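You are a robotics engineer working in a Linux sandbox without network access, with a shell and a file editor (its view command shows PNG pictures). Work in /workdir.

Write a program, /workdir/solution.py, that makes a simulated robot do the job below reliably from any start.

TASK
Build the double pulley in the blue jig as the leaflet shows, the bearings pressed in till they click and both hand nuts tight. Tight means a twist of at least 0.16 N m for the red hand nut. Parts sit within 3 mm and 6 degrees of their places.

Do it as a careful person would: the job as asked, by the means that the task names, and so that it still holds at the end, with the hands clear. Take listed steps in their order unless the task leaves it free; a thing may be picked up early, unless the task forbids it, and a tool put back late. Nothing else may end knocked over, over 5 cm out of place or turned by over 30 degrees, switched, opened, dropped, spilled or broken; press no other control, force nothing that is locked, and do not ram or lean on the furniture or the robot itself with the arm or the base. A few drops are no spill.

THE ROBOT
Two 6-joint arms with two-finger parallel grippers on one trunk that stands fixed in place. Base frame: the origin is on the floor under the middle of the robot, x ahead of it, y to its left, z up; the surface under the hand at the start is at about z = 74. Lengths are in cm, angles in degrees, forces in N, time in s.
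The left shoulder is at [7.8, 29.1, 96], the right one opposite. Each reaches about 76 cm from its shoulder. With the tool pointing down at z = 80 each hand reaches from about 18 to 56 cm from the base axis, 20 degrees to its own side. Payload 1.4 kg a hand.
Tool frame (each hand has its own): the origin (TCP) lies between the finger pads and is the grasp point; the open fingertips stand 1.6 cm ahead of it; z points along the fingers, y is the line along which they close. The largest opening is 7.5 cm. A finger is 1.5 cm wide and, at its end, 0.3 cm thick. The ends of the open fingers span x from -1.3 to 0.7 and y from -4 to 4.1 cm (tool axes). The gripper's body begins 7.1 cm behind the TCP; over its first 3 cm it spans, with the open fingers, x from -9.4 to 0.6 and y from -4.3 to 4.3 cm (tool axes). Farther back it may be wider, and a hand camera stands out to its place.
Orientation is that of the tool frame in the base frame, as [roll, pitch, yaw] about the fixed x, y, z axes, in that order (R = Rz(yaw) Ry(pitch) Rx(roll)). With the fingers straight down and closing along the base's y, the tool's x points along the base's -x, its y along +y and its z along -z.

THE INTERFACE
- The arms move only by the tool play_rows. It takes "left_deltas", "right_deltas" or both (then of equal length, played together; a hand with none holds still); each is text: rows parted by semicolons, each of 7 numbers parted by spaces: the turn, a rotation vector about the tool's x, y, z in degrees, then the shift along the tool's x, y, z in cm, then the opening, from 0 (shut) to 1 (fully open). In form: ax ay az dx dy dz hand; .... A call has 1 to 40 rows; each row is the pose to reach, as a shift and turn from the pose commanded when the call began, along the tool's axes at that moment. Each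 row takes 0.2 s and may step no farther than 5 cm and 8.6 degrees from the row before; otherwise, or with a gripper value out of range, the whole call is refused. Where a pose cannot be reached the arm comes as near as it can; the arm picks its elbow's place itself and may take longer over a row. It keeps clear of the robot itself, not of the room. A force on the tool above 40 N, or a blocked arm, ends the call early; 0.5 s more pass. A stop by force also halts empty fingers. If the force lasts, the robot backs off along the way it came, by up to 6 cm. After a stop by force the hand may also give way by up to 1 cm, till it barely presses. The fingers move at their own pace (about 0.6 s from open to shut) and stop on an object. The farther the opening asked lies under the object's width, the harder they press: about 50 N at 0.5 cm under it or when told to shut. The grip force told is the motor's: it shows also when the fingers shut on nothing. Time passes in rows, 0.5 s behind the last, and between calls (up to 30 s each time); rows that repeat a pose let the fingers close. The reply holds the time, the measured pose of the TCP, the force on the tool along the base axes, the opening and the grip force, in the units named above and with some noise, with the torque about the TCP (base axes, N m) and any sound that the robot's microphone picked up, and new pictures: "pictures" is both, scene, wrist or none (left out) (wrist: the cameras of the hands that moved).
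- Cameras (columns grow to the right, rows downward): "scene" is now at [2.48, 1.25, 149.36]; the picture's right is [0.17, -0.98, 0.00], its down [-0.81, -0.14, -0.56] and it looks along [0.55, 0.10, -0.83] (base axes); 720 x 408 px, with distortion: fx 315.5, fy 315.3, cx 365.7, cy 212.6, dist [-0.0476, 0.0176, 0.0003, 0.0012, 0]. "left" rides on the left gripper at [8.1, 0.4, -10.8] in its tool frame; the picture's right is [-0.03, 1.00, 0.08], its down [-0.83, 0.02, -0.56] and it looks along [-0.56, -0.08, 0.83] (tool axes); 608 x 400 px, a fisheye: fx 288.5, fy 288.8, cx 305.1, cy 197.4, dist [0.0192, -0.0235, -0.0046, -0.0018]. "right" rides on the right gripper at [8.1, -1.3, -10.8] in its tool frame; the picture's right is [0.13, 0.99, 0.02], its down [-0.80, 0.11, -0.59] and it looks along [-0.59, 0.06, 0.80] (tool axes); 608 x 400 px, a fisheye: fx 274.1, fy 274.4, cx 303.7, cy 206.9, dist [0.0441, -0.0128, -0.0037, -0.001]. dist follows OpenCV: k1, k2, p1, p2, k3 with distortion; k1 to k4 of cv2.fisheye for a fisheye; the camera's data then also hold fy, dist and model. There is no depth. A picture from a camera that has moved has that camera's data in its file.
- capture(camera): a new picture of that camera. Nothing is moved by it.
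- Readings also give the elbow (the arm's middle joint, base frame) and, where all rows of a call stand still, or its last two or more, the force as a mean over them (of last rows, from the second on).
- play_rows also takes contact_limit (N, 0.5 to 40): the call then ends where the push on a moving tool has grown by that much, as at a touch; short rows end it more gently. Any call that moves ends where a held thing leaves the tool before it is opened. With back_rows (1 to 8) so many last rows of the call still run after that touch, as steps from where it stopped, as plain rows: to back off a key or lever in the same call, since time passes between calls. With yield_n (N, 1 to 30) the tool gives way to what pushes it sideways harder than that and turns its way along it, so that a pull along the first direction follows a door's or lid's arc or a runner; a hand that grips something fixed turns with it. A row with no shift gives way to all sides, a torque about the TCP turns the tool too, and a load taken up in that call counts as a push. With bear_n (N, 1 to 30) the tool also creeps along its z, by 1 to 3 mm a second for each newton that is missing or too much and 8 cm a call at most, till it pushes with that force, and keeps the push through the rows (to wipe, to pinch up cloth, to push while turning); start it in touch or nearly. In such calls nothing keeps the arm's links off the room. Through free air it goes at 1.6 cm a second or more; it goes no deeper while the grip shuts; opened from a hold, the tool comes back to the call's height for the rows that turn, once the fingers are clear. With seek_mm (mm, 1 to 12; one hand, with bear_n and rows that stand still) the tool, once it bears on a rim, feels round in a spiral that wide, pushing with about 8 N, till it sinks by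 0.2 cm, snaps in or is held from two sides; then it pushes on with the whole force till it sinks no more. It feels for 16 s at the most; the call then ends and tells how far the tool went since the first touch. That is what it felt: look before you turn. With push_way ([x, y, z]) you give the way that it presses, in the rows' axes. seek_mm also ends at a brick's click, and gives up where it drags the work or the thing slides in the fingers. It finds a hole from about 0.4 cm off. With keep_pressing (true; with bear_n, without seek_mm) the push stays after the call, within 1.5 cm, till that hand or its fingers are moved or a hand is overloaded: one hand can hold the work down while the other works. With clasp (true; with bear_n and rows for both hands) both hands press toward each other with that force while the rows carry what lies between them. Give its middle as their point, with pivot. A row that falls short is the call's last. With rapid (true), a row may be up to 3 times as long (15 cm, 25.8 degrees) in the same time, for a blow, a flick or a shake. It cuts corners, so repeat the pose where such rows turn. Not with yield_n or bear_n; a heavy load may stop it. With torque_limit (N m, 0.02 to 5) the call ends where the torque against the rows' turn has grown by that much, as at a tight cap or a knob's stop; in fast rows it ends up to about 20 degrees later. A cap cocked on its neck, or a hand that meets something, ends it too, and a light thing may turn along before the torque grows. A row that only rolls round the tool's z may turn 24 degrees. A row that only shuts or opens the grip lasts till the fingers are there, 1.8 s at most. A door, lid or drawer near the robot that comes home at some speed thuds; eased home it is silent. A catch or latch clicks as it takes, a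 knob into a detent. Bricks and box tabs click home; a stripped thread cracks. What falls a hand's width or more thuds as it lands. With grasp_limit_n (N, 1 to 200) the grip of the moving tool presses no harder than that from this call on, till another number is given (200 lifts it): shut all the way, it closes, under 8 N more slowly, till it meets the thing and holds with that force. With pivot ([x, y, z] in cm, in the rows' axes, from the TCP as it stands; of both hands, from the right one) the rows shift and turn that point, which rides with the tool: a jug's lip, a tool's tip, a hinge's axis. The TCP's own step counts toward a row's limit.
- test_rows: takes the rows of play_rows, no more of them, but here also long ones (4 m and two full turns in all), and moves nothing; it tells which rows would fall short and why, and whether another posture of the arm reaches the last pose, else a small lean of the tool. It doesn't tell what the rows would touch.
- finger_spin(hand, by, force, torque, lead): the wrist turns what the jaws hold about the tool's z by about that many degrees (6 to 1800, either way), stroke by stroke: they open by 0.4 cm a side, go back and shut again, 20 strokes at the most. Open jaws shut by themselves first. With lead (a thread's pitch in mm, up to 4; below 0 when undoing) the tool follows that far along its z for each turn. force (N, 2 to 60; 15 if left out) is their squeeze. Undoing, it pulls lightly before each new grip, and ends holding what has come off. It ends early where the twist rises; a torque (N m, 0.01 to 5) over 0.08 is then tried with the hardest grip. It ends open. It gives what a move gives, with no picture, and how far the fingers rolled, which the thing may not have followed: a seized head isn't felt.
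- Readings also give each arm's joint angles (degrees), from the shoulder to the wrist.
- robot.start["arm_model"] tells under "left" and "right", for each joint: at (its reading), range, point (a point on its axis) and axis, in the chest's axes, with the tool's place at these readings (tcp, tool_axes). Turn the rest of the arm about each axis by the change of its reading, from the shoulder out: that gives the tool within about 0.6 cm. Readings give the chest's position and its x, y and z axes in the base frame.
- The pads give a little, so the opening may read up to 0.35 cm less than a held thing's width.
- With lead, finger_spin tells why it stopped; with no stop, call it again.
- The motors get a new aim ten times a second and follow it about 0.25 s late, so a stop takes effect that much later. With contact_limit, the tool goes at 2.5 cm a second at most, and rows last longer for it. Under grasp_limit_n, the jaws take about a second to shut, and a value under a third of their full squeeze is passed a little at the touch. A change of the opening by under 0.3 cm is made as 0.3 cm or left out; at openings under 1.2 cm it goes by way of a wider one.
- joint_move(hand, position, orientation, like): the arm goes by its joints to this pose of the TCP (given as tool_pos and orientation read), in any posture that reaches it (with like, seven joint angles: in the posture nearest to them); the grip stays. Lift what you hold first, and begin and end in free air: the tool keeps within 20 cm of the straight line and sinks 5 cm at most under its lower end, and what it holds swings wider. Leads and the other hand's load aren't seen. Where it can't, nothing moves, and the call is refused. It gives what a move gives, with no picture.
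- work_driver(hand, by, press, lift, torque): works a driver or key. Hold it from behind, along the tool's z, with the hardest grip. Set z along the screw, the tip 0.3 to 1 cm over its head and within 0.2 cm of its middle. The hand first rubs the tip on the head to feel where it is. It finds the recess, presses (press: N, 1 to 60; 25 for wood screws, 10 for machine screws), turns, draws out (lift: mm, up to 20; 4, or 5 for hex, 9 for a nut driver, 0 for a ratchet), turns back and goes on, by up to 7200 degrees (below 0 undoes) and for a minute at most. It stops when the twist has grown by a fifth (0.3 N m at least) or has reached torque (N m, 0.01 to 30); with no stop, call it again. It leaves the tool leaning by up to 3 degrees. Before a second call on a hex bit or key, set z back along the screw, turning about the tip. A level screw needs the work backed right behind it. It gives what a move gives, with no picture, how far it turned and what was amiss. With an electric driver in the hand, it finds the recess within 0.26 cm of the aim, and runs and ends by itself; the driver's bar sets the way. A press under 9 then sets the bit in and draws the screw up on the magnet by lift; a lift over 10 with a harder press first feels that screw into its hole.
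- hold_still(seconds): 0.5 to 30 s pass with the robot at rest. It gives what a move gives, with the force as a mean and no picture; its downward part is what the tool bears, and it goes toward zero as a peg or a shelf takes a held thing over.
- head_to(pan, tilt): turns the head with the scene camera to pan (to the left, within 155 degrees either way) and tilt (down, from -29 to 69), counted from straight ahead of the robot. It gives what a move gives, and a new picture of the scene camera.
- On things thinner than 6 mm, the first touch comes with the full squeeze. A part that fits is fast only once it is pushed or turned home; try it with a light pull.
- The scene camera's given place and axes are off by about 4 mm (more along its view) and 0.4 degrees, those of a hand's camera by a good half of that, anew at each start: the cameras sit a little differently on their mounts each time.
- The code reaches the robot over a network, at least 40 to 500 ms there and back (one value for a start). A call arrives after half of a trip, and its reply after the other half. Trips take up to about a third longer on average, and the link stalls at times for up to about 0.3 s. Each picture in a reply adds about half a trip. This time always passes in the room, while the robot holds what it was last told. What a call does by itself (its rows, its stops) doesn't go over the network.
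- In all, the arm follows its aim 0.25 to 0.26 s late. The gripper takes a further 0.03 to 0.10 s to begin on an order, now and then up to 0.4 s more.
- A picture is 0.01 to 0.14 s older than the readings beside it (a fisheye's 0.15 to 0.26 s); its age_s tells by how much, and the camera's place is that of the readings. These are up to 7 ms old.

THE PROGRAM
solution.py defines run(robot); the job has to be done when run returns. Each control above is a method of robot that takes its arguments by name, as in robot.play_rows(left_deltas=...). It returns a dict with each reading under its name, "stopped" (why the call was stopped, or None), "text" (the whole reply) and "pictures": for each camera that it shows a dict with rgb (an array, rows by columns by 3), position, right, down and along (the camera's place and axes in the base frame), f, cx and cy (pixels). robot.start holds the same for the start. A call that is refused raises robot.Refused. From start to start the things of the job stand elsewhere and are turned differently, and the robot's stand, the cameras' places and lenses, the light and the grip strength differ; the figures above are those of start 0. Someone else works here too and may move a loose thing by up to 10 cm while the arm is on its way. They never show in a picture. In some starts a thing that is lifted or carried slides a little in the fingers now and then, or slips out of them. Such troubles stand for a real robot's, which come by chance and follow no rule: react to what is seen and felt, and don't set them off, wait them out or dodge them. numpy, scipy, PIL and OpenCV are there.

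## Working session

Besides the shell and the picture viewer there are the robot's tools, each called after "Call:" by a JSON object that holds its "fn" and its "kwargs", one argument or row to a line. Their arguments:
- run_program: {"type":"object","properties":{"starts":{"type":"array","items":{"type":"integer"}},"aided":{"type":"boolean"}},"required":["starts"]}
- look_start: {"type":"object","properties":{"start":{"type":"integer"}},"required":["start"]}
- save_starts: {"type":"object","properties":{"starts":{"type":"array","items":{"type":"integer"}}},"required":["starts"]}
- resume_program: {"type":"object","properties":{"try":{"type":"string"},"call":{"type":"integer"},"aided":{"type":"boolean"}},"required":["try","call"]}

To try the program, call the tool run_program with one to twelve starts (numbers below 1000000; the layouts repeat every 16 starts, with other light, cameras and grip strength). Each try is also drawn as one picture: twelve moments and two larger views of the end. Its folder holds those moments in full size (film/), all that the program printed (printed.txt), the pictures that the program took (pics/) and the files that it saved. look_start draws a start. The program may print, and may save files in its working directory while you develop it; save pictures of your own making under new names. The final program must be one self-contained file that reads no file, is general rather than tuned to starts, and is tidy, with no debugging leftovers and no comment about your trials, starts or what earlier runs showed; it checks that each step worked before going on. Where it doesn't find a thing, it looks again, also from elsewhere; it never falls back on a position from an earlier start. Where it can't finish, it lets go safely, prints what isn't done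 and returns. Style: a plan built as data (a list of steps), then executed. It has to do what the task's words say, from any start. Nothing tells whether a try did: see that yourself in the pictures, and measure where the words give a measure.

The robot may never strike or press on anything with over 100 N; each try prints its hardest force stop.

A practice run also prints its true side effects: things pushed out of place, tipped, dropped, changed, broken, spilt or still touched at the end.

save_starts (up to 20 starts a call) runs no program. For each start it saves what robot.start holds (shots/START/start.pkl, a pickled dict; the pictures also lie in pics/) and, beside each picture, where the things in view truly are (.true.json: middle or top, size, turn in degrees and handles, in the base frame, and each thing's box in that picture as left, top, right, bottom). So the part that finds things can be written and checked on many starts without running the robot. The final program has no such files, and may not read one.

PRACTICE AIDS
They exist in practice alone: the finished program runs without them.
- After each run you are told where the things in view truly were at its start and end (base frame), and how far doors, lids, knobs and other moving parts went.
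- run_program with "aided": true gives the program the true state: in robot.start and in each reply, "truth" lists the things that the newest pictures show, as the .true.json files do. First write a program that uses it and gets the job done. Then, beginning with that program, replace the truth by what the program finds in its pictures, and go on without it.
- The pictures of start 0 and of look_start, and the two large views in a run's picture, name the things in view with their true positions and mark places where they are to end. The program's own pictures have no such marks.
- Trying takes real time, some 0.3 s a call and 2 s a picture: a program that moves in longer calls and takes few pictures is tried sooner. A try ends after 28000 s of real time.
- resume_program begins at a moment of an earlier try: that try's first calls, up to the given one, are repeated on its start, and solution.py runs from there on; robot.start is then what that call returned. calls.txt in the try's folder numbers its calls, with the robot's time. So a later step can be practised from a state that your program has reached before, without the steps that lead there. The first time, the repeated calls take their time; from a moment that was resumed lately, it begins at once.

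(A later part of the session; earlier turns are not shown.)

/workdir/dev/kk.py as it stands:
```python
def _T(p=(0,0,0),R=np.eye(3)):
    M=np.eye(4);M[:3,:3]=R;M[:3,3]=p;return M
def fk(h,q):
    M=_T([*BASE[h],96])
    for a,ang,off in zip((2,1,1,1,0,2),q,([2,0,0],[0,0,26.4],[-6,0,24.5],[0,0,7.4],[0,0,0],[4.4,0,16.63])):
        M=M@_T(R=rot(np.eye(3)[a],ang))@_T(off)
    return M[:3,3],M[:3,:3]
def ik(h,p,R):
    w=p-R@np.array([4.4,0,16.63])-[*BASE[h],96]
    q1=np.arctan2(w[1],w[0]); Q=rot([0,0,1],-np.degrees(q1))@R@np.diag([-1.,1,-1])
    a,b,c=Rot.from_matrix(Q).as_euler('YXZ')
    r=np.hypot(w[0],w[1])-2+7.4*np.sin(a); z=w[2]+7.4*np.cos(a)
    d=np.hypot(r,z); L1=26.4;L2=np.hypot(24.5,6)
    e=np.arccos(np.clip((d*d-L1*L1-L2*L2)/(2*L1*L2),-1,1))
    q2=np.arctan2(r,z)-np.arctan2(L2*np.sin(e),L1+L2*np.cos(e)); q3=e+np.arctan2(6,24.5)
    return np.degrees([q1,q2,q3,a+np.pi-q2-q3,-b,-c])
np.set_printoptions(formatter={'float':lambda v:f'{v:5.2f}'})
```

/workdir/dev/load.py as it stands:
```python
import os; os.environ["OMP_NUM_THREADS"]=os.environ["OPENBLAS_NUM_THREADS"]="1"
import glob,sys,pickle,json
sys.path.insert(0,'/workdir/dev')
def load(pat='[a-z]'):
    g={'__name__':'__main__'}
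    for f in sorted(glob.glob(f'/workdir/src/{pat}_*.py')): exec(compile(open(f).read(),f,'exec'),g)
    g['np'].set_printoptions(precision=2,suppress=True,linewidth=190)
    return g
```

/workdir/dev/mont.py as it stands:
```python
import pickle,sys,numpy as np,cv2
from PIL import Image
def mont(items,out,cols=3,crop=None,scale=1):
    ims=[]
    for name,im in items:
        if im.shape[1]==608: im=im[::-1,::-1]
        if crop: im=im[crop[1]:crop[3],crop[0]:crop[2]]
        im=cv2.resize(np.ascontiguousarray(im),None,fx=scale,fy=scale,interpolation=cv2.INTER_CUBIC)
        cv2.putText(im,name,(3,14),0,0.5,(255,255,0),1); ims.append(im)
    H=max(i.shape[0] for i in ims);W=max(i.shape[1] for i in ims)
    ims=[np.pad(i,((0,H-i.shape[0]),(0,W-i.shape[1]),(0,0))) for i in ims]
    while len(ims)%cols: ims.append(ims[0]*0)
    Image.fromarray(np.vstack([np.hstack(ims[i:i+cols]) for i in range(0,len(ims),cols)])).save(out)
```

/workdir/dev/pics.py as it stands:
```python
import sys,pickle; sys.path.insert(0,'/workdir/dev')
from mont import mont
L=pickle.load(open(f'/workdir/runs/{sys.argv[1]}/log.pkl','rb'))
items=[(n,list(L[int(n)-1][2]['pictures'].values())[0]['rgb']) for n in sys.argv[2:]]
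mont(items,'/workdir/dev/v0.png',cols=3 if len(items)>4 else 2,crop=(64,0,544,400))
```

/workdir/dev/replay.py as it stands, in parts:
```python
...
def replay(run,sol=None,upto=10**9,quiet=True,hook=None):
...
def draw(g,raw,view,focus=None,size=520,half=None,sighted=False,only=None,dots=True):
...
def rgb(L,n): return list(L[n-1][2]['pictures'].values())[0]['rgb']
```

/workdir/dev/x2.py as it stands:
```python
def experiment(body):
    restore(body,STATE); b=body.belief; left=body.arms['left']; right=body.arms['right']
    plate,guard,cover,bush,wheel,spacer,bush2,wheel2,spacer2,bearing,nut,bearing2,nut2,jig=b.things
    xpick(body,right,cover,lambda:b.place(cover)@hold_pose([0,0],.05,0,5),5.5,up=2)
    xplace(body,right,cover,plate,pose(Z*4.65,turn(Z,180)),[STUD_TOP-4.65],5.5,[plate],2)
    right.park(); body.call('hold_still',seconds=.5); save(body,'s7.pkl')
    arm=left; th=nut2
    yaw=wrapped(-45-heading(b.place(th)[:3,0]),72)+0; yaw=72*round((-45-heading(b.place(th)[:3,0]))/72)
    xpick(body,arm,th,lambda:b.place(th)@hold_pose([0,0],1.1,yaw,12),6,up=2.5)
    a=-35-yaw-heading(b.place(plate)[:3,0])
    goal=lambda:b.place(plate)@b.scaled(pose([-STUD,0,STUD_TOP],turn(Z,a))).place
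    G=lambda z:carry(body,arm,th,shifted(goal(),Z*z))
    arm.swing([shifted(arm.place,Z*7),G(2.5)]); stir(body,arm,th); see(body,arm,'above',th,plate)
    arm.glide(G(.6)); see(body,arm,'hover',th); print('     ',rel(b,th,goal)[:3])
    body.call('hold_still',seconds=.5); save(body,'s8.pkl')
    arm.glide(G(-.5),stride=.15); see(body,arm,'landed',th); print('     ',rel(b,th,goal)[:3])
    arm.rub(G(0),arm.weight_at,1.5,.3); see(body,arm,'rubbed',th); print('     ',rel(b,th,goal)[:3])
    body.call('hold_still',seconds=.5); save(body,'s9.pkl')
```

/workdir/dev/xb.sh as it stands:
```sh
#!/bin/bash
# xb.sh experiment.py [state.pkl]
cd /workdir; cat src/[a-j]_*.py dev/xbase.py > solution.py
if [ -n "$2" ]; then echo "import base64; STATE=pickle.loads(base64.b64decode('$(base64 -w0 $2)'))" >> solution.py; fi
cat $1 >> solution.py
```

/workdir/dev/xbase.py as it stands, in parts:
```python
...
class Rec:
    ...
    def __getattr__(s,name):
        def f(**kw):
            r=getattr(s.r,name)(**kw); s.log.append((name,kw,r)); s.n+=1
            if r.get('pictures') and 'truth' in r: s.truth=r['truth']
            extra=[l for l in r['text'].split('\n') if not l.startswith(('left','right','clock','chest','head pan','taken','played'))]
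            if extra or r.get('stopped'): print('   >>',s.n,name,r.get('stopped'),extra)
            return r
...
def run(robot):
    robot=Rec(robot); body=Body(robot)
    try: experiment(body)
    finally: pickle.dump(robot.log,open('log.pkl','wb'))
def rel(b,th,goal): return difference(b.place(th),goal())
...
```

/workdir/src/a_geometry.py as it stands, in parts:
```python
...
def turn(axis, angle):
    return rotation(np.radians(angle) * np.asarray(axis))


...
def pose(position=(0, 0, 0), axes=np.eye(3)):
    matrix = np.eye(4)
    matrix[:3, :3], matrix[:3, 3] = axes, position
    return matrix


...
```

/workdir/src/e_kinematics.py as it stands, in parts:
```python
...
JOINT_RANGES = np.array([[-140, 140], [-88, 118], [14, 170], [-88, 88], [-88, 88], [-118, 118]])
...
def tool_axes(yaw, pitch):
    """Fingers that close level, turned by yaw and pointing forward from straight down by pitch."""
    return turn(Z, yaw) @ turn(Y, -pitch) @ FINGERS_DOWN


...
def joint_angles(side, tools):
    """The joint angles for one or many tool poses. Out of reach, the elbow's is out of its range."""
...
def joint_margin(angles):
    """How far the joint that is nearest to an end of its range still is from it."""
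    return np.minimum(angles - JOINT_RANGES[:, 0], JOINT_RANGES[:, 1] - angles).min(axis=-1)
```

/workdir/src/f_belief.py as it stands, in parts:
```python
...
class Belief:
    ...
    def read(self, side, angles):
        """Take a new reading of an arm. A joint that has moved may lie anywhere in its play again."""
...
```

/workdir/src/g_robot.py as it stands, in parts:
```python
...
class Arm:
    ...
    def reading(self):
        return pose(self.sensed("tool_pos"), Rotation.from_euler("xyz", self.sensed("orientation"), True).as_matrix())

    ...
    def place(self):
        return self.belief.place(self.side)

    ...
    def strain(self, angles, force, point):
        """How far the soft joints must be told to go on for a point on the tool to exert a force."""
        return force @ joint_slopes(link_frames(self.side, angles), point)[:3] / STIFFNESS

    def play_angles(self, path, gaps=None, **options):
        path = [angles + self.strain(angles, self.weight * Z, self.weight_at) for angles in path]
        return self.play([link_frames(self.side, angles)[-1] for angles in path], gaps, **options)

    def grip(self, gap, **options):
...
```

```bash
cd /workdir && head -14 runs/018_start6/printed.txt | cut -c1-250; python3 - <<'EOF'
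import pickle
L=pickle.load(open('runs/018_start6/log.pkl','rb'))
for i,(n,k,r) in enumerate(L):
    if n!='capture': print(i+1,n,len(k.get('right_deltas','').split(';')),r['right_tool_pos'],r['right_orientation'],r['right_joint angles'],r['stopped'],r['text'][:60].replace('\n','|'))
EOF
python3 dev/pics.py 018_start6 2 6 8 10
```

```text
2 over F [ 2.30  0.70 -0.20] op 5.5 0.1 | drilled plate [51.94 -22.01 74.57] y-65.6 t0.0 true [51.9, -21.8, 74.6] y-65 t0 q0.63/4.8
4 near F [ 7.30  1.00 -1.40] op 5.5 0.0 | drilled plate [51.92 -22.00 74.58] y-65.6 t0.0 true [51.9, -21.8, 74.6] y-65 t0 q0.56/4.3
6 down F [-3.00 -0.40 -0.30] op 5.5 0.1 | drilled plate [51.92 -21.99 74.58] y-65.6 t0.0 true [51.9, -21.8, 74.6] y-65 t0 q0.52/2.8
   err [-0.19  0.04 -0.18] [-0.10  0.26  0.12]
8 down F [ 0.20  0.10  0.60] op 5.5 0.0 | drilled plate [51.92 -21.99 74.58] y-65.6 t0.0 true [51.9, -21.8, 74.6] y-65 t0 q0.53/2.0
   err [-0.01  0.14  0.03] [-0.05 -0.03 -0.02]
10 shut F [-0.80 -0.40 -0.20] op 4.19 56.8 | drilled plate [51.92 -21.94 74.59] y-65.8 t0.1 true [51.9, -21.8, 74.6] y-65 t0 q0.59/0.9
   lift err [ 0.06 -0.30  0.45 -0.11  0.08  0.07] per N [ 0.00 -0.32 -0.16  0.15 -0.17 -0.02]
12 lifted F [-2.40  0.30 -3.00] op 4.19 57.1 | drilled plate [51.92 -21.88 79.68] y-65.7 t0.6 true [51.9, -21.8, 79.6] y-66 t0 q0.69/2.0
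   in hand [-0.09  0.02  1.78]
14 above F [-8.80 -3.10 -3.40] op 4.19 56.6 | drilled plate [46.77 -10.14 87.28] y12.3 t2.6 true [47.8, -10.2, 87.0] y12 t2 q0.78/5.0 | studded plate [45.53  4.71 78.35] y-89.0 t0.3 true [45.5, 4.6, 78.3] y-89 t0 q0.32/0.8
Traceback (most recent call last):
  File "solution.py", line 712, in call
    self.reply = getattr(self.robot, control)(**arguments)
1 play_rows 22 [51.87, -21.91, 82.99] [-176.7, 1.7, 116.0] [5.9, 56.6, 0.0, 54.9, 71.0, 92.7, 70.0] None clock: 575.4|left_tool_pos: [21.77, 56.16, 97.85]|left_orien
3 play_rows 9 [51.65, -21.91, 78.02] [-176.1, 1.7, 115.4] [6.0, 59.8, 0.0, 60.4, 63.0, 92.9, 70.7] None clock: 578.8|left_tool_pos: [21.76, 56.16, 97.85]|left_orien
5 play_rows 8 [51.49, -21.71, 75.96] [-175.9, 2.0, 115.9] [6.4, 61.5, 0.0, 62.0, 59.7, 93.2, 70.6] None clock: 581.9|left_tool_pos: [21.77, 56.16, 97.85]|left_orien
7 play_rows 5 [51.67, -21.63, 76.16] [-176.2, 2.1, 115.7] [6.4, 61.3, 0.0, 61.8, 59.8, 93.2, 70.8] None clock: 584.4|left_tool_pos: [21.77, 56.16, 97.85]|left_orien
9 play_rows 2 [51.68, -21.68, 76.19] [-176.2, 2.1, 115.6] [6.4, 61.3, 0.0, 61.8, 59.8, 93.2, 70.9] None clock: 587.0|left_tool_pos: [21.77, 56.16, 97.85]|left_orien
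11 play_rows 10 [51.6, -21.66, 81.22] [-176.2, 2.2, 115.6] [6.4, 57.1, 0.0, 58.1, 67.7, 93.3, 70.9] None clock: 590.6|left_tool_pos: [21.77, 56.16, 97.85]|left_orien
13 play_rows 40 [46.73, -10.91, 88.98] [179.5, -2.0, -166.6] [23.8, 61.5, 0.0, 32.6, 87.8, 89.2, 10.4] None clock: 596.4|left_tool_pos: [21.77, 56.15, 97.85]|left_orien
```

View /workdir/dev/v0.png

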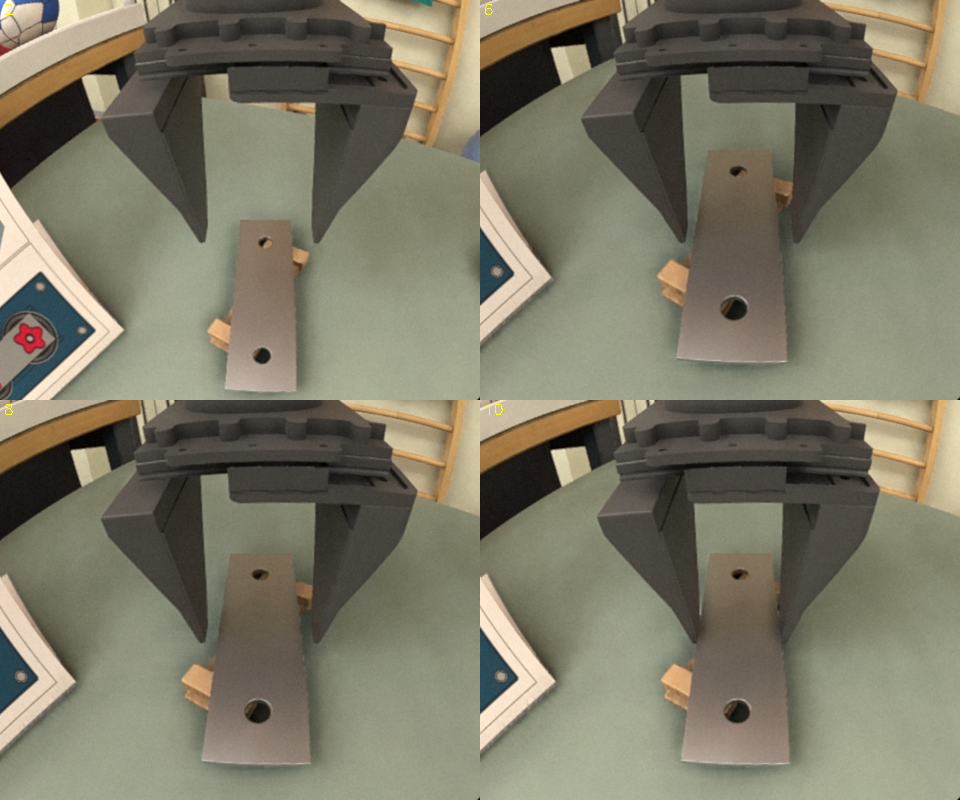

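```bash
cd /workdir && python3 - <<'EOF'
import pickle
L=pickle.load(open('runs/018_start6/log.pkl','rb'))
n,k,r=L[12]; print(r['text']); print([x for x in r if x not in L[10][2]]); print(k['right_deltas'].replace(';','\n'))
EOF
```

```text
clock: 596.4
left_tool_pos: [21.77, 56.15, 97.85]
left_orientation: [-179.5, 3.5, -124.4]
left_wrist_force: [1.0, 0.6, -0.2]
left_moment: [-0.01, 0.0, 0.01]
left_opening: 2.48
left_grasp_force: 0.1
left_joint angles: [-58.8, 13.6, 0.0, 89.1, 73.7, 89.3, -3.2]
left_elbow: [10.31, 36.99, 121.71]
right_tool_pos: [46.73, -10.91, 88.98]
right_orientation: [179.5, -2.0, -166.6]
right_wrist_force: [-8.8, -3.1, -3.4]
right_moment: [0.05, -0.01, -0.02]
right_opening: 4.19
right_grasp_force: 56.6
right_joint angles: [23.8, 61.5, 0.0, 32.6, 87.8, 89.2, 10.4]
right_elbow: [29.08, -19.82, 108.59]
right hand out of reach, approached as far as the arm can: row 21 (row 21: joint 4 at its end (1 is at the shoulder); short by 0.6 cm and 4.0 degrees)
right joints allow a turn about the tool's z of: [110.0, -130.0]
chest position: [0.01, -0.01, 96.0]
chest axes: [[1.0, 0.0, 0.0], [0.0, 1.0, 0.0], [0.0, 0.0, 1.0]]
head pan, tilt: [0.0, 58.0]
['right hand out of reach, approached as far as the arm can']
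0.0553 -0.0682 0.0028 0.0213 -0.0917 -0.7325 0.0000
 0.0253 -0.0842 0.0047 -0.0503 -0.1480 -2.4078 0.0000
 -0.0028 -0.0995 0.0066 -0.0941 -0.2854 -4.0851 0.0000
 -0.0138 -0.1057 0.0073 -0.1040 -0.3660 -4.7794 0.0000
 -0.0262 -0.0933 -0.3468 -0.0410 -0.3561 -4.7993 0.0000
 -0.0632 -0.0568 -1.4060 0.1470 -0.3271 -4.8587 0.0000
 -0.1252 0.0026 -3.1606 0.4568 -0.2817 -4.9568 0.0000
 -0.2127 0.0827 -5.5949 0.8833 -0.2240 -5.0920 0.0000
 -0.3263 0.1808 -8.6867 1.4193 -0.1593 -5.2621 0.0000
 -0.4665 0.2933 -12.4081 2.0558 -0.0933 -5.4645 0.0000
 -0.6341 0.4162 -16.7254 2.7822 -0.0317 -5.6959 0.0000
 -0.8298 0.5454 -21.5995 3.5866 0.0205 -5.9526 0.0000
 -1.0539 0.6762 -26.9863 4.4562 0.0591 -6.2304 0.0000
 -1.3069 0.8041 -32.8369 5.3780 0.0818 -6.5247 0.0000
 -1.5888 0.9247 -39.0983 6.3393 0.0878 -6.8309 0.0000
 -1.8997 1.0336 -45.7138 7.3281 0.0780 -7.1443 0.0000
 -2.2389 1.1268 -52.6235 8.3339 0.0548 -7.4601 0.0000
 -2.6057 1.2007 -59.7646 9.3478 0.0216 -7.7739 0.0000
 -2.9990 1.2522 -67.0726 10.3628 -0.0175 -8.0818 0.0000
 -3.4169 1.2786 -74.4812 11.3735 -0.0587 -8.3800 0.0000
 -3.8573 1.2782 -81.9231 12.3761 -0.0988 -8.6656 0.0000
 -4.3176 1.2497 -89.3310 13.3675 -0.1356 -8.9360 0.0000
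 -4.7942 1.1928 -96.6377 14.3451 -0.1680 -9.1895 0.0000
 -5.2831 1.1081 -103.7768 15.3058 -0.1963 -9.4248 0.0000
 -5.7796 0.9971 -110.6837 16.2456 -0.2215 -9.6410 0.0000
 -6.2780 0.8625 -117.2956 17.1594 -0.2456 -9.8378 0.0000
 -6.7721 0.7078 -123.5527 18.0406 -0.2705 -10.0152 0.0000
 -7.2548 0.5378 -129.3982 18.8808 -0.2978 -10.1734 0.0000
 -7.7185 0.3580 -134.7791 19.6710 -0.3286 -10.3128 0.0000
 -8.1550 0.1749 -139.6470 20.4009 -0.3629 -10.4341 0.0000
 -8.5560 -0.0044 -143.9578 21.0600 -0.3998 -10.5376 0.0000
 -8.9130 -0.1726 -147.6729 21.6382 -0.4376 -10.6241 0.0000
 -9.2180 -0.3224 -150.7587 22.1258 -0.4738 -10.6940 0.0000
 -9.4637 -0.4471 -153.1879 22.5144 -0.5058 -10.7478 0.0000
 -9.6440 -0.5407 -154.9386 22.7971 -0.5309 -10.7860 0.0000
 -9.7542 -0.5988 -155.9952 22.9688 -0.5469 -10.8088 0.0000
 -9.7912 -0.6185 -156.3485 23.0264 -0.5524 -10.8164 0.0000
 -9.7922 -0.6204 -156.3485 23.0485 -0.4862 -10.6929 0.0000
 -9.7932 -0.6223 -156.3485 23.0704 -0.4203 -10.5693 0.0000
 -9.7932 -0.6223 -156.3485 23.0704 -0.4203 -10.5693 0.0000
```

```bash
cd /workdir && grep -l -i "jig" dev/*.py; grep -n -i "jig" dev/ik2.py dev/cam0.py dev/kk.py dev/e*.py | head; ls runs runs/00*; cat dev/cam0.py | head -40
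```

```text
dev/ba.py
dev/ba1.py
dev/ba3.py
dev/dims.py
dev/e2.py
dev/t1.py
dev/x1.py
dev/x2.py
dev/xbase.py
dev/e2.py:7:    for name,c,top in items+[('jig',[47,3,74],75)]:
runs:
002_start1
003_start3
005_start6
006_start6
007_start6
008_start6
009_start22
009_start3
009_start6
010_start6
011_start6
012_start6
013_start6
014_start6
015_start6
016_start6
017_start6
018_start6

runs/002_start1:
pics

runs/003_start3:
calls.txt
film
film.png
lf0.png
lf1.png
lf2.png
lf3.png
lf4.png
lf5.png
lf6.png
lf7.png
lf8.png
log.pkl
pics
printed.txt
sc.png
solution.py

runs/005_start6:
calls.txt
film
film.png
pics
printed.txt
solution.py

runs/006_start6:
calls.txt
film
film.png
log.pkl
pics
printed.txt
solution.py

runs/007_start6:
calls.txt
film
film.png
log.pkl
pics
printed.txt
solution.py

runs/008_start6:
calls.txt
film
film.png
out.txt
pics
printed.txt
solution.py

runs/009_start22:
calls.txt
data.pkl
film
film.png
pics
printed.txt
solution.py

runs/009_start3:
calls.txt
data.pkl
film
film.png
pics
printed.txt
solution.py

runs/009_start6:
calls.txt
data.pkl
film
film.png
pics
printed.txt
solution.py
import numpy as np
from scipy.spatial.transform import Rotation as Rot
np.set_printoptions(precision=2,suppress=True,linewidth=170)
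def campose(p):
    R=np.array([p['right'],p['down'],p['along']]).T; u,_,v=np.linalg.svd(R); return np.array(p['position']),u@v
def projc(p,X):
    X=np.atleast_2d(X);k=p['dist']
    if p['model']=='fisheye':
        r=np.hypot(X[:,0],X[:,1])+1e-12; t=np.arctan2(r,X[:,2]); t2=t*t
        s=t*(1+t2*(k[0]+t2*(k[1]+t2*(k[2]+t2*k[3]))))/r; x,y=X[:,0]*s,X[:,1]*s
    else:
        a,b=X[:,0]/X[:,2],X[:,1]/X[:,2]; r2=a*a+b*b; s=1+r2*(k[0]+r2*(k[1]+r2*k[4]))
        x=a*s+2*k[2]*a*b+k[3]*(r2+2*a*a); y=b*s+k[2]*(r2+2*b*b)+2*k[3]*a*b
    return np.c_[x*p['f']+p['cx'],y*p['fy']+p['cy']]
```

```bash
cd /workdir && cat > dev/k1.py <<'EOF'
from load import load; globals().update(load())
# reach (margin>=0) by yaw off radial, pitch, roll, at TCP height z
def reach(yaw,pitch,roll,z,m=0):
    R=turn(Z,yaw)@turn(X,roll)@tool_axes(0,pitch); r=np.arange(30,75,.25); T=np.tile(pose(axes=R),(len(r),1,1)); T[:,:3,3]=np.c_[6+r,30+0*r,z+0*r]-R@[0,0,1.4]
    ok=joint_margin(joint_angles('left',T))>=m
    return r[ok].max() if ok.any() else 0
for z in (75.5,83.5):
  for roll in (0,8,16):
    print('z',z,'roll',roll)
    for yaw in (0,30,60,75,90,105,120):
        print('  yaw',yaw,[float(max(reach(yaw,p,roll,z),reach(yaw,p,-roll,z))) for p in (-40,-30,-20,-10,0,10,20,30,40,50)])
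EOF
cd dev; python3 k1.py
```

```text
z 75.5 roll 0
  yaw 0 [0.0, 34.75, 39.75, 44.5, 48.75, 53.25, 57.75, 62.25, 66.5, 70.25]
  yaw 30 [31.5, 36.75, 41.25, 45.5, 49.5, 53.25, 57.25, 61.0, 64.75, 68.0]
  yaw 60 [38.5, 42.5, 45.75, 48.5, 51.0, 53.25, 55.5, 57.5, 59.25, 61.0]
  yaw 75 [43.75, 46.5, 48.75, 50.5, 52.0, 53.25, 54.25, 55.0, 55.75, 55.75]
  yaw 90 [49.5, 51.0, 52.0, 52.75, 53.0, 53.25, 53.0, 52.5, 51.75, 50.25]
  yaw 105 [55.25, 55.5, 55.5, 55.0, 54.25, 53.25, 51.75, 50.0, 0.0, 0.0]
  yaw 120 [61.0, 60.0, 58.75, 57.25, 55.25, 0.0, 0.0, 0.0, 0.0, 0.0]
z 75.5 roll 8
  yaw 0 [0.0, 34.5, 39.75, 44.5, 48.75, 53.25, 57.75, 62.25, 66.5, 70.0]
  yaw 30 [32.5, 38.0, 42.75, 47.0, 51.0, 55.0, 59.0, 62.75, 66.25, 69.25]
  yaw 60 [40.75, 45.0, 48.25, 51.25, 53.75, 56.5, 58.75, 60.75, 62.5, 63.75]
  yaw 75 [46.5, 49.25, 51.5, 53.5, 55.25, 56.75, 57.75, 58.75, 59.0, 59.0]
  yaw 90 [52.0, 53.75, 55.0, 56.0, 56.75, 56.75, 56.75, 56.25, 55.25, 53.5]
  yaw 105 [58.0, 58.5, 58.75, 58.5, 57.75, 56.75, 55.25, 53.5, 0.0, 0.0]
  yaw 120 [63.5, 63.0, 61.75, 60.25, 58.5, 49.75, 0.0, 0.0, 0.0, 0.0]
z 75.5 roll 16
  yaw 0 [0.0, 34.0, 39.25, 44.25, 48.5, 53.0, 57.5, 62.0, 66.25, 70.0]
  yaw 30 [33.25, 39.0, 44.0, 48.25, 52.5, 56.75, 60.75, 64.5, 67.75, 70.75]
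  yaw 60 [43.0, 47.0, 50.5, 53.75, 56.75, 59.5, 61.75, 63.75, 65.25, 66.5]
  yaw 75 [48.5, 51.75, 54.5, 56.75, 58.75, 60.25, 61.25, 62.0, 62.5, 62.25]
  yaw 90 [54.5, 56.75, 58.25, 59.5, 60.25, 60.5, 60.25, 59.75, 58.5, 56.75]
  yaw 105 [60.75, 61.5, 61.75, 61.75, 61.25, 60.25, 58.75, 56.75, 39.0, 0.0]
  yaw 120 [66.0, 65.5, 64.75, 63.5, 61.75, 46.0, 30.0, 0.0, 0.0, 0.0]
z 83.5 roll 0
  yaw 0 [0.0, 31.0, 36.75, 42.25, 47.5, 51.75, 56.5, 61.0, 65.5, 69.75]
  yaw 30 [0.0, 33.0, 38.5, 43.5, 48.0, 51.75, 55.75, 59.75, 63.75, 67.25]
  yaw 60 [35.25, 39.75, 43.5, 46.75, 49.5, 51.75, 54.0, 56.25, 58.25, 60.25]
  yaw 75 [41.5, 44.75, 47.0, 49.0, 50.5, 51.75, 52.75, 53.75, 54.5, 54.75]
  yaw 90 [48.75, 50.0, 50.75, 51.25, 51.5, 51.75, 51.5, 51.0, 50.0, 48.0]
  yaw 105 [55.0, 54.75, 54.25, 53.75, 52.75, 51.5, 49.75, 47.25, 0.0, 0.0]
  yaw 120 [60.75, 59.5, 57.75, 56.0, 53.75, 0.0, 0.0, 0.0, 0.0, 0.0]
z 83.5 roll 8
  yaw 0 [0.0, 30.75, 36.5, 42.25, 47.25, 51.75, 56.5, 61.0, 65.5, 69.75]
  yaw 30 [0.0, 34.5, 40.25, 45.25, 49.5, 53.5, 57.75, 61.5, 65.5, 68.75]
  yaw 60 [38.0, 43.0, 46.75, 50.0, 52.5, 55.0, 57.25, 59.5, 61.25, 63.0]
  yaw 75 [45.0, 48.25, 50.5, 52.25, 54.0, 55.25, 56.5, 57.25, 58.0, 58.25]
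  yaw 90 [51.75, 53.0, 54.0, 54.75, 55.25, 55.5, 55.25, 54.75, 54.0, 52.25]
  yaw 105 [57.75, 57.75, 57.75, 57.25, 56.25, 55.25, 53.75, 51.75, 0.0, 0.0]
  yaw 120 [63.25, 62.25, 61.0, 59.25, 57.25, 46.75, 0.0, 0.0, 0.0, 0.0]
z 83.5 roll 16
  yaw 0 [0.0, 30.0, 36.0, 41.75, 47.0, 51.5, 56.25, 61.0, 65.5, 69.75]
  yaw 30 [0.0, 35.75, 41.75, 47.0, 51.25, 55.25, 59.5, 63.5, 67.0, 70.25]
  yaw 60 [40.75, 45.75, 49.5, 52.75, 55.5, 58.0, 60.5, 62.5, 64.5, 66.0]
  yaw 75 [48.0, 51.0, 53.5, 55.5, 57.5, 59.0, 60.0, 61.0, 61.25, 61.5]
  yaw 90 [54.25, 56.0, 57.5, 58.25, 59.0, 59.25, 59.0, 58.5, 57.5, 55.75]
  yaw 105 [60.5, 61.0, 61.0, 60.75, 60.0, 58.75, 57.25, 55.5, 33.25, 0.0]
  yaw 120 [65.75, 65.0, 64.0, 62.25, 60.5, 42.0, 30.0, 0.0, 0.0, 0.0]
```

```bash
cd /workdir && python3 - <<'EOF'
s=open('src/g_robot.py').read()
s=s.replace("""        path = [angles + self.strain(angles, self.weight * Z, self.weight_at) for angles in path]
""","""        path = [angles + self.strain(angles, self.weight * Z, self.weight_at) for angles in path]
        path = np.clip(path, *JOINT_RANGES.T)
""")
open('src/g_robot.py','w').write(s)
EOF
sed -i 's/hold_pose(\[0,0\],.05,0,5)/hold_pose([0,0],-.15,0,12)/' dev/x2.py; dev/xb.sh dev/x2.py runs/017_start6/s6.pkl; python3 -c "
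import pickle; d=pickle.load(open('shots/6/start.pkl','rb'))['arm_model']['left']
print([j['range'] for j in d['joints']] if 'joints' in d else d)"; sed -i "s/if not l.startswith(('left','right','clock'/if not l.startswith(('left_','right_','left joints','right joints','clock'/" dev/xbase.py; dev/xb.sh dev/x2.py runs/017_start6/s6.pkl
```

```text
{'at': [12.0, 8.05, 0.0, 101.56, 69.77, 89.65, 12.17], 'range': [[-148.0, 173.0], [-88.0, 118.0], [0.0, 0.0], [2.0, 175.0], [-88.0, 88.0], [2.0, 178.0], [-118.0, 118.0]], 'point': [[6.0, 30.0, -4.09], [7.96, 29.58, 0.0], [7.96, 29.58, 0.0], [11.57, 28.81, 26.14], [36.12, 23.59, 23.57], [40.06, 22.76, 16.21], [36.23, 23.55, 12.64]], 'axis': [[0.0, 0.0, -1.0], [0.208, 0.9781, 0.0], [0.0, 0.0, 0.0], [0.208, 0.9781, 0.0], [0.208, 0.9781, 0.0], [0.9781, -0.208, 0.0107], [-0.0092, 0.0082, 0.9999]], 'slides': [False, False, False, False, False, False, False], 'tcp': [31.95, 23.43, -0.5], 'tool_axes': [[-1.0, -0.0028, -0.0092], [-0.0028, 1.0, -0.0082], [0.0092, -0.0082, -0.9999]]}
```

Call:
{"fn": "resume_program", "kwargs": {
  "try": "017_start6",
  "call": 302,
  "aided": true
}}

```text
start 6: the program crashed; ended at 670 s after 38 calls; force stops 0; side effects: pb upper is still touched; picture: runs/019_start6/film.png
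truly, at the start (base frame, cm): studded side plate middle [54.4, 37.4, 76.4], turned -11.0 degrees; orange cable guard middle [33.5, 27.5, 75.3], turned -29.0 degrees; drilled side plate middle [51.9, -21.8, 74.6], turned -65.0 degrees; brass bush middle [46.6, 24.8, 74.3], turned -55.0 degrees; black pulley wheel middle [37.9, 35.9, 74.3], turned -4.0 degrees; white spacer middle [45.1, 19.1, 73.7], turned 48.0 degrees; brass bush middle [31.6, 13.5, 74.3], turned 45.0 degrees; black pulley wheel middle [39.2, -21.2, 74.3], turned 107.0 degrees; white spacer middle [36.8, -9.8, 73.7], turned -110.0 degrees; ball bearing middle [53.0, 8.4, 73.7], turned -149.0 degrees; red hand nut middle [32.4, -31.1, 74.4], turned -173.0 degrees; ball bearing middle [30.9, 8.7, 73.7], turned -105.0 degrees; red hand nut middle [33.0, 0.2, 74.4], turned 67.0 degrees; plate rest middle [52.2, -22.1, 73.8], turned -92.0 degrees
truly, at the end (base frame, cm): studded side plate middle [45.5, 4.6, 78.3], turned -89.0 degrees; orange cable guard middle [45.5, 4.7, 77.6], turned -89.0 degrees; drilled side plate middle [45.2, 3.5, 81.7], turned 91.0 degrees; black pulley wheel middle [45.4, 9.1, 77.4], turned -60.0 degrees; black pulley wheel middle [45.5, 0.2, 77.4], turned 142.0 degrees; white spacer middle [45.6, 0.1, 79.2], turned -110.0 degrees; red hand nut middle [33.0, 0.2, 74.4], turned 67.0 degrees; leaflet middle [72.0, 3.9, 86.0], turned -99.0 degrees; yellow weight plate middle [31.6, 85.9, 76.9], turned 1.0 degrees; red weight plate middle [31.5, 90.3, 78.8], turned 1.0 degrees
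0.50]
20  rubbed F [ 0.70  0.10  2.70] op 4.19 57.2 | drilled plate [43.81  3.46 82.12] y91.2 t1.4 true [45.2, 3.6, 81.7] y91 t2 q0.60/3.1
      [-1.68 -1.25  0.44]
22  hover F [ 3.00  3.30 -0.40] op 4.19 56.8 | drilled plate [43.93  3.55 82.26] y91.2 t0.8 true [45.1, 3.5, 81.7] y91 t2 q0.63/3.6
      [-1.56 -1.16  0.58] [-0.27  1.04  0.01]
24  landed F [ 4.10  2.80  0.90] op 4.19 57.4 | drilled plate [43.88  3.53 82.22] y91.1 t0.9 true [45.1, 3.5, 81.7] y91 t2 q0.65/1.7
      [-1.61 -1.18  0.54]
26  rubbed F [-1.90 -0.40 -0.10] op 4.19 56.7 | drilled plate [43.97  3.21 82.01] y91.2 t1.5 true [45.3, 3.4, 81.7] y91 t2 q0.58/4.0
      [-1.52 -1.51  0.33]
28  hover F [ 1.10  1.20 -0.70] op 4.19 56.3 | drilled plate [43.91  3.43 82.21] y91.0 t1.2 true [45.3, 3.4, 81.7] y91 t1 q0.62/3.3
      [-1.58 -1.29  0.52] [-0.88  0.99 -0.16]
30  landed F [-1.80 -1.80  0.60] op 4.19 56.9 | drilled plate [43.90  3.34 82.12] y91.2 t1.2 true [45.3, 3.4, 81.7] y91 t1 q0.62/3.5
      [-1.59 -1.38  0.44]
32  rubbed F [ 1.80  0.90  2.00] op 4.19 56.6 | drilled plate [43.97  3.30 82.16] y90.9 t1.2 true [45.4, 3.3, 81.7] y91 t1 q0.61/3.2
      [-1.52 -1.41  0.48]
34  hover F [ 1.20  2.00 -0.10] op 4.19 57.2 | drilled plate [43.96  3.26 82.17] y91.2 t1.2 true [45.4, 3.3, 81.7] y91 t2 q0.59/3.0
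      [-1.53 -1.45  0.49] [-0.92  1.02  0.03]
36  landed F [-3.20 -2.90  0.60] op 4.19 56.5 | drilled plate [43.94  3.26 82.11] y91.0 t1.2 true [45.3, 3.3, 81.7] y91 t1 q0.60/3.8
      [-1.55 -1.45  0.43]
38  rubbed F [-0.50 -1.40 -0.90] op 4.19 57.3 | drilled plate [44.10  2.88 81.70] y91.0 t1.7 true [45.2, 3.5, 81.7] y91 t2 q0.58/2.6
      [-1.39 -1.83  0.02]
Traceback (most recent call last):
  File "solution.py", line 948, in run
    try: experiment(body)
         ~~~~~~~~~~^^^^^^
  File "solution.py", line 996, in experiment
    xplace(body,right,cover,plate,pose(Z*4.65,turn(Z,180)),[STUD_TOP-4.65],5.5,[plate],2)
    ~~~~~~^^^^^^^^^^^^^^^^^^^^^^^^^^^^^^^^^^^^^^^^^^^^^^^^^^^^^^^^^^^^^^^^^^^^^^^^^^^^^^^
  File "solution.py", line 967, in xplace
    for m in mouths: xenter(body,arm,th,goal,m*b.scale,under,twist)
                     ~~~~~~^^^^^^^^^^^^^^^^^^^^^^^^^^^^^^^^^^^^^^^^
  File "solution.py", line 961, in xenter
    raise Exception('not entered')
Exception: not entered
```

```bash
cd /workdir && head -18 runs/019_start6/printed.txt | cut -c1-250; python3 - <<'EOF'
import pickle
L=pickle.load(open('runs/019_start6/log.pkl','rb'))
for i,(n,k,r) in enumerate(L[:20]):
    if n!='capture': print(i+1,n,len(k.get('right_deltas','').split(';')),r['right_tool_pos'],r['right_orientation'],r['right_joint angles'],r['stopped'],r['clock'])
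EOF
python3 dev/pics.py 019_start6 10 14 16 38
```

```text
2 over F [-4.10 -0.50 -0.80] op 5.5 0.1 | drilled plate [51.93 -22.01 74.58] y-65.6 t0.0 true [51.9, -21.8, 74.6] y-65 t0 q0.58/2.6
4 near F [-0.80 -0.10 -1.90] op 5.5 0.0 | drilled plate [51.93 -22.00 74.58] y-65.6 t0.0 true [51.9, -21.8, 74.6] y-65 t0 q0.56/2.4
6 down F [-2.60 -0.50  0.10] op 5.5 0.1 | drilled plate [51.92 -22.00 74.58] y-65.6 t0.0 true [51.9, -21.8, 74.6] y-65 t0 q0.48/3.1
   err [-0.20  0.05 -0.16] [ 0.04  0.34 -0.05]
8 down F [ 1.00  0.30  0.00] op 5.5 0.0 | drilled plate [51.92 -21.99 74.58] y-65.6 t0.0 true [51.9, -21.8, 74.6] y-65 t0 q0.49/1.5
   err [ 0.02  0.05  0.07] [ 0.10 -0.15 -0.02]
10 shut F [ 0.80 -0.10 -0.10] op 4.19 56.8 | drilled plate [51.92 -21.96 74.59] y-65.8 t0.1 true [51.9, -21.8, 74.6] y-65 t0 q0.51/0.6
   lift err [ 0.03 -0.30  0.77 -0.44 -0.01 -0.07] per N [ 0.00 -0.32 -0.16  0.09 -0.06 -0.02]
12 lifted F [ 0.30 -0.50 -2.00] op 4.19 57.0 | drilled plate [51.79 -21.87 79.51] y-65.5 t0.2 true [51.8, -21.8, 79.5] y-65 t0 q0.69/1.8
   in hand [ 0.02 -0.02  1.64]
14 above F [ 6.00  4.70 -2.70] op 4.19 56.8 | drilled plate [44.12  3.22 83.45] y90.5 t0.5 true [45.5, 2.9, 82.9] y90 t1 q0.60/4.1 | studded plate [45.53  4.71 78.35] y-89.0 t0.3 true [45.5, 4.6, 78.3] y-89 t0 unseen
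16  hover F [-0.30 -0.50 -1.90] op 4.19 57.3 | drilled plate [44.39  3.13 82.42] y90.8 t1.0 true [45.4, 3.3, 81.9] y91 t2 q0.64/4.3
      [-1.10 -1.59  0.74] [-0.84  0.70 -0.41]
18  landed F [-1.60 -0.90 -0.80] op 4.19 57.3 | drilled plate [44.01  3.64 82.18] y91.4 t0.7 true [45.3, 3.6, 81.7] y91 t1 q0.63/3.4
      [-1.48 -1.07  0.50]
20  rubbed F [ 0.70  0.10  2.70] op 4.19 57.2 | drilled plate [43.81  3.46 82.12] y91.2 t1.4 true [45.2, 3.6, 81.7] y91 t2 q0.60/3.1
      [-1.68 -1.25  0.44]
22  hover F [ 3.00  3.30 -0.40] op 4.19 56.8 | drilled plate [43.93  3.55 82.26] y91.2 t0.8 true [45.1, 3.5, 81.7] y91 t2 q0.63/3.6
1 play_rows 22 [51.72, -21.8, 82.71] [-176.2, 9.1, 116.6] [8.6, 53.8, 0.0, 60.1, 67.0, 99.8, 72.4] None 575.4
3 play_rows 9 [51.51, -21.89, 77.73] [-175.5, 9.0, 116.3] [8.5, 57.4, 0.0, 64.9, 59.3, 99.9, 72.7] None 578.7
5 play_rows 8 [51.52, -21.75, 75.65] [-175.7, 9.0, 116.3] [8.7, 59.4, 0.0, 66.0, 56.0, 99.9, 72.8] None 581.8
7 play_rows 5 [51.76, -21.77, 75.87] [-176.2, 9.2, 116.2] [8.6, 59.1, 0.0, 66.1, 55.7, 99.9, 72.8] None 584.3
9 play_rows 2 [51.74, -21.76, 75.86] [-176.2, 9.2, 116.2] [8.7, 59.1, 0.0, 66.1, 55.7, 99.9, 72.8] None 586.8
11 play_rows 10 [51.61, -21.75, 80.76] [-176.2, 9.2, 116.3] [8.7, 54.6, 0.0, 63.1, 63.2, 99.9, 72.7] None 590.4
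13 play_rows 40 [44.7, 1.96, 84.71] [175.6, 10.1, -88.9] [39.9, 70.1, 0.0, 24.0, 83.0, 79.3, -51.4] None 599.9
15 play_rows 9 [44.49, 2.14, 83.6] [174.5, 9.6, -88.4] [40.1, 74.4, 0.0, 17.9, 86.0, 79.1, -51.8] None 603.3
17 play_rows 19 [44.34, 2.46, 83.37] [174.6, 9.9, -88.1] [40.5, 73.4, 0.0, 20.6, 84.1, 78.9, -51.7] None 608.8
19 play_rows 33 [44.22, 2.29, 83.36] [174.0, 9.5, -88.4] [40.4, 75.6, 0.0, 16.1, 87.0, 78.8, -51.6] None 617.0
```

```bash
cd /workdir && sed -i "s/finally: pickle.dump(robot.log,open('log.pkl','wb'))/finally: pickle.dump(robot.log,open('log.pkl','wb')); pickle.dump(robot.start,open('start.pkl','wb'))/" dev/xbase.py && cat > dev/t3.py <<'EOF'
from replay import *
pickle.dump(pickle.load(open('/workdir/runs/017_start6/log.pkl','rb'))[-1][2],open('/workdir/runs/019_start6/start.pkl','wb'))
def hook(g,n,v):
    b=v.belief; c=b.things[2]
    print(n,'cover',b.place(c)[:3,3],'hand',b.place('right')[:3,3],'read',v.arm.reading[:3,3],'q',v.arm.angles,'off',np.degrees(b.mean[b.offsets['right']]),'base',b.mean[b.bases['right']][:3],'sag',np.degrees(b.mean[b.sags['right']]))
g,L,V=replay('019_start6',upto=18,hook=hook)
for n in (2,12,14,16): print(n,[(k.name,round(s.quality,2),round(s.surprise,1),s.count) for k,s in V[n][2] if s])
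mont([(str(n),draw(g,rgb(L,n),V[n],half=260)) for n in (2,12,14,16)],'/workdir/dev/v0.png',cols=2)
EOF
cd dev && python3 t3.py
```

```text
2 [('drilled plate', np.float64(0.58), np.float64(2.6), 169), ('hand nut', np.float64(0.77), np.float64(1.6), 90)]
12 [('drilled plate', np.float64(0.69), np.float64(1.8), 191), ('hand nut', np.float64(0.72), np.float64(0.7), 91)]
14 [('drilled plate', np.float64(0.6), np.float64(4.1), 192), ('wheel', np.float64(0.08), np.float64(0.4), 143), ('hand nut', np.float64(0.13), np.float64(3.0), 145), ('jig', np.float64(0.05), np.float64(0.6), 74)]
16 [('guard', np.float64(0.1), np.float64(1.2), 27), ('drilled plate', np.float64(0.64), np.float64(4.3), 193), ('wheel', np.float64(0.49), np.float64(3.9), 15), ('wheel', np.float64(0.08), np.float64(0.4), 144), ('hand nut', np.float64(0.1), np.float64(2.5), 146), ('jig', np.float64(0.05), np.float64(0.6), 74)]
```

View /workdir/dev/v0.png

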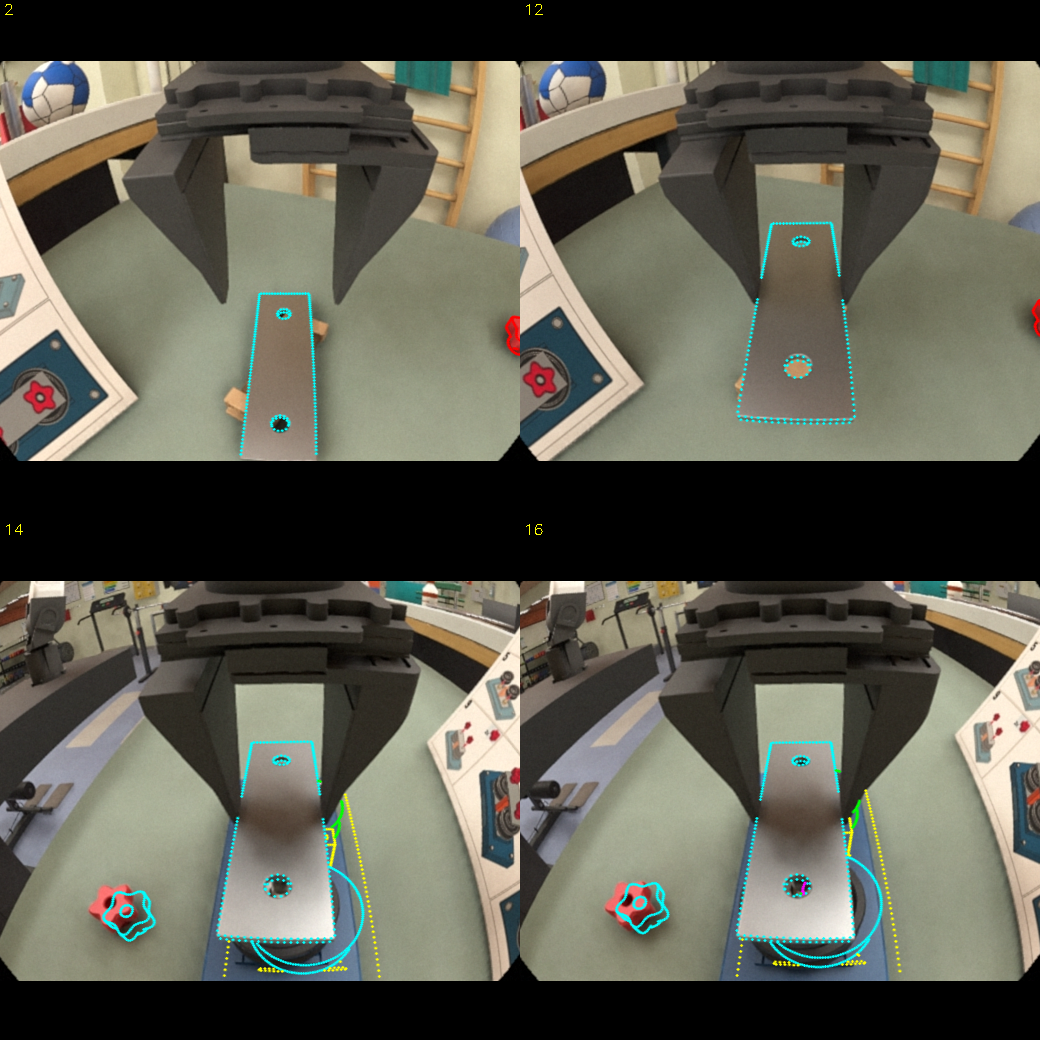

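```bash
cd /workdir/dev && sed -i "s/upto=18,hook=hook/upto=18,hook=hook,quiet=False/" t3.py && python3 t3.py | grep cover | cut -c1-300; python3 - <<'EOF'
import pickle
L=pickle.load(open('/workdir/runs/017_start6/log.pkl','rb'))
for i,(n,k,r) in enumerate(L):
    if n!='capture' and 'right_deltas' in k: print(i+1,r['right_tool_pos'],r['right_joint angles'])
EOF
```

```text
2 cover [51.94 -22.01 74.38] hand [51.62 -21.65 82.91] read [51.72 -21.80 82.71] q [ 8.57 53.73 60.13 66.96  9.82 72.34] off [ 0.28  0.73 -1.11 -3.71  1.74  1.49] base [-2.11  0.06  0.36] sag [-0.03  0.26 -0.50 -0.61]
4 cover [51.93 -22.01 74.38] hand [51.56 -21.75 77.88] read [51.51 -21.89 77.73] q [ 8.53 57.50 64.73 59.34  9.93 72.72] off [ 0.32  0.70 -1.05 -4.08  1.79  1.52] base [-2.12  0.02  0.36] sag [-0.01  0.24  0.37 -0.50]
6 cover [51.93 -22.00 74.38] hand [51.58 -21.65 75.80] read [51.52 -21.75 75.65] q [ 8.67 59.36 66.14 55.91  9.87 72.83] off [ 0.32  0.66 -1.01 -4.07  1.74  1.51] base [-2.09  0.01  0.36] sag [ 0.02  0.22  0.36 -0.49]
8 cover [51.92 -22.00 74.39] hand [51.83 -21.68 76.04] read [51.76 -21.77 75.87] q [ 8.62 59.13 66.00 55.74  9.91 72.80] off [ 0.34  0.58 -0.96 -4.05  1.70  1.51] base [-2.05 -0.00  0.35] sag [ 0.07  0.21  0.41 -0.49]
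10 cover [51.92 -21.99 74.39] hand [51.79 -21.65 76.02] read [51.74 -21.76 75.86] q [ 8.64 59.10 66.09 55.68  9.91 72.82] off [ 0.33  0.58 -0.96 -4.05  1.69  1.50] base [-2.05  0.00  0.35] sag [ 0.07  0.22  0.41 -0.51]
12 cover [51.81 -21.93 79.30] hand [51.67 -21.61 80.93] read [51.61 -21.75 80.76] q [ 8.67 54.60 63.04 63.22  9.91 72.75] off [ 0.33  0.58 -0.96 -4.05  1.69  1.50] base [-2.05  0.00  0.35] sag [ 0.08  0.22  0.41 -0.52]
14 cover [44.14  3.29 83.29] hand [44.13  2.99 84.90] read [44.70  1.96 84.71] q [39.91 70.20 23.86 83.04 -10.62 -51.31] off [ 0.34  0.57 -0.95 -4.06  1.69  1.49] base [-2.05 -0.00  0.35] sag [ 0.09  0.22  0.43 -0.55]
16 cover [43.87  3.38 82.10] hand [43.90  3.17 83.75] read [44.49  2.14 83.60] q [40.14 74.36 18.11 85.86 -10.93 -51.77] off [ 0.34  0.57 -0.95 -4.06  1.69  1.50] base [-2.05 -0.00  0.35] sag [ 0.09  0.22  0.41 -0.53]
18 cover [44.01  3.63 81.97] hand [44.02  3.45 83.61] read [44.34  2.46 83.37] q [40.47 73.06 21.25 83.75 -11.10 -51.71] off [ 0.21  0.61 -0.97 -4.17  1.69  1.35] base [-2.04  0.07  0.35] sag [-0.00  0.29  0.92 -0.80]
49 [38.65, -21.32, 82.78] [14.6, 14.5, 0.0, 125.2, 18.7, 88.1, -5.0]
51 [38.66, -21.67, 77.22] [13.7, 25.5, 0.0, 125.0, 12.0, 86.7, -7.5]
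53 [38.37, -21.67, 74.47] [13.5, 30.2, 0.0, 126.4, 6.3, 86.3, -7.0]
55 [38.74, -21.67, 74.74] [13.4, 29.9, 0.0, 126.0, 6.5, 86.2, -7.4]
57 [38.75, -21.68, 74.74] [13.4, 29.9, 0.0, 126.0, 6.4, 86.3, -7.3]
59 [38.7, -21.59, 79.83] [13.5, 21.4, 0.0, 123.4, 17.6, 86.1, -7.4]
61 [45.42, -1.14, 85.57] [35.1, 46.6, 0.0, 67.0, 50.0, 81.7, -19.7]
63 [45.7, -1.14, 83.76] [35.0, 47.7, 0.0, 69.4, 46.2, 81.8, -20.3]
65 [45.58, -1.27, 82.56] [34.8, 48.6, 0.0, 70.4, 44.8, 81.5, -20.4]
67 [45.69, -1.26, 79.7] [34.7, 50.9, 0.0, 72.9, 39.8, 81.3, -20.3]
69 [45.69, -1.19, 78.66] [34.8, 52.0, 0.0, 73.5, 38.2, 81.1, -20.8]
71 [45.77, -1.18, 78.04] [34.7, 52.2, 0.0, 74.7, 36.3, 81.1, -20.4]
73 [45.69, -1.25, 77.99] [34.7, 52.3, 0.0, 74.6, 36.5, 81.1, -20.4]
75 [45.65, -1.27, 85.42] [34.7, 46.7, 0.0, 67.2, 49.5, 81.1, -20.4]
77 [23.06, -53.71, 97.93] [-55.0, 17.7, 0.0, 85.1, 81.2, 88.4, -1.2]
126 [36.59, -10.92, 82.5] [31.5, 24.7, 0.0, 110.3, 31.1, 89.1, 0.4]
128 [36.41, -10.97, 77.19] [31.6, 31.6, 0.0, 114.2, 20.7, 89.2, 0.1]
130 [36.4, -10.96, 74.69] [31.6, 35.5, 0.0, 115.1, 16.0, 89.2, 0.4]
132 [36.38, -10.97, 74.67] [31.7, 35.5, 0.0, 115.1, 16.0, 89.3, 0.5]
134 [36.44, -10.94, 79.66] [31.7, 28.3, 0.0, 112.4, 26.0, 89.2, 0.5]
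136 [45.41, -1.22, 85.6] [36.0, 50.0, 0.0, 60.4, 55.6, 90.7, 4.3]
138 [45.49, -1.28, 83.68] [35.7, 52.1, 0.0, 61.1, 53.9, 90.2, 3.9]
140 [45.55, -1.29, 82.39] [35.5, 52.7, 0.0, 63.0, 51.2, 89.7, 3.6]
142 [45.51, -1.27, 80.26] [35.5, 54.0, 0.0, 65.6, 47.3, 89.4, 3.6]
144 [45.51, -1.28, 80.26] [35.5, 54.0, 0.0, 65.6, 47.2, 89.4, 3.6]
146 [45.45, -1.4, 85.47] [35.4, 51.1, 0.0, 58.8, 57.2, 89.4, 3.6]
```

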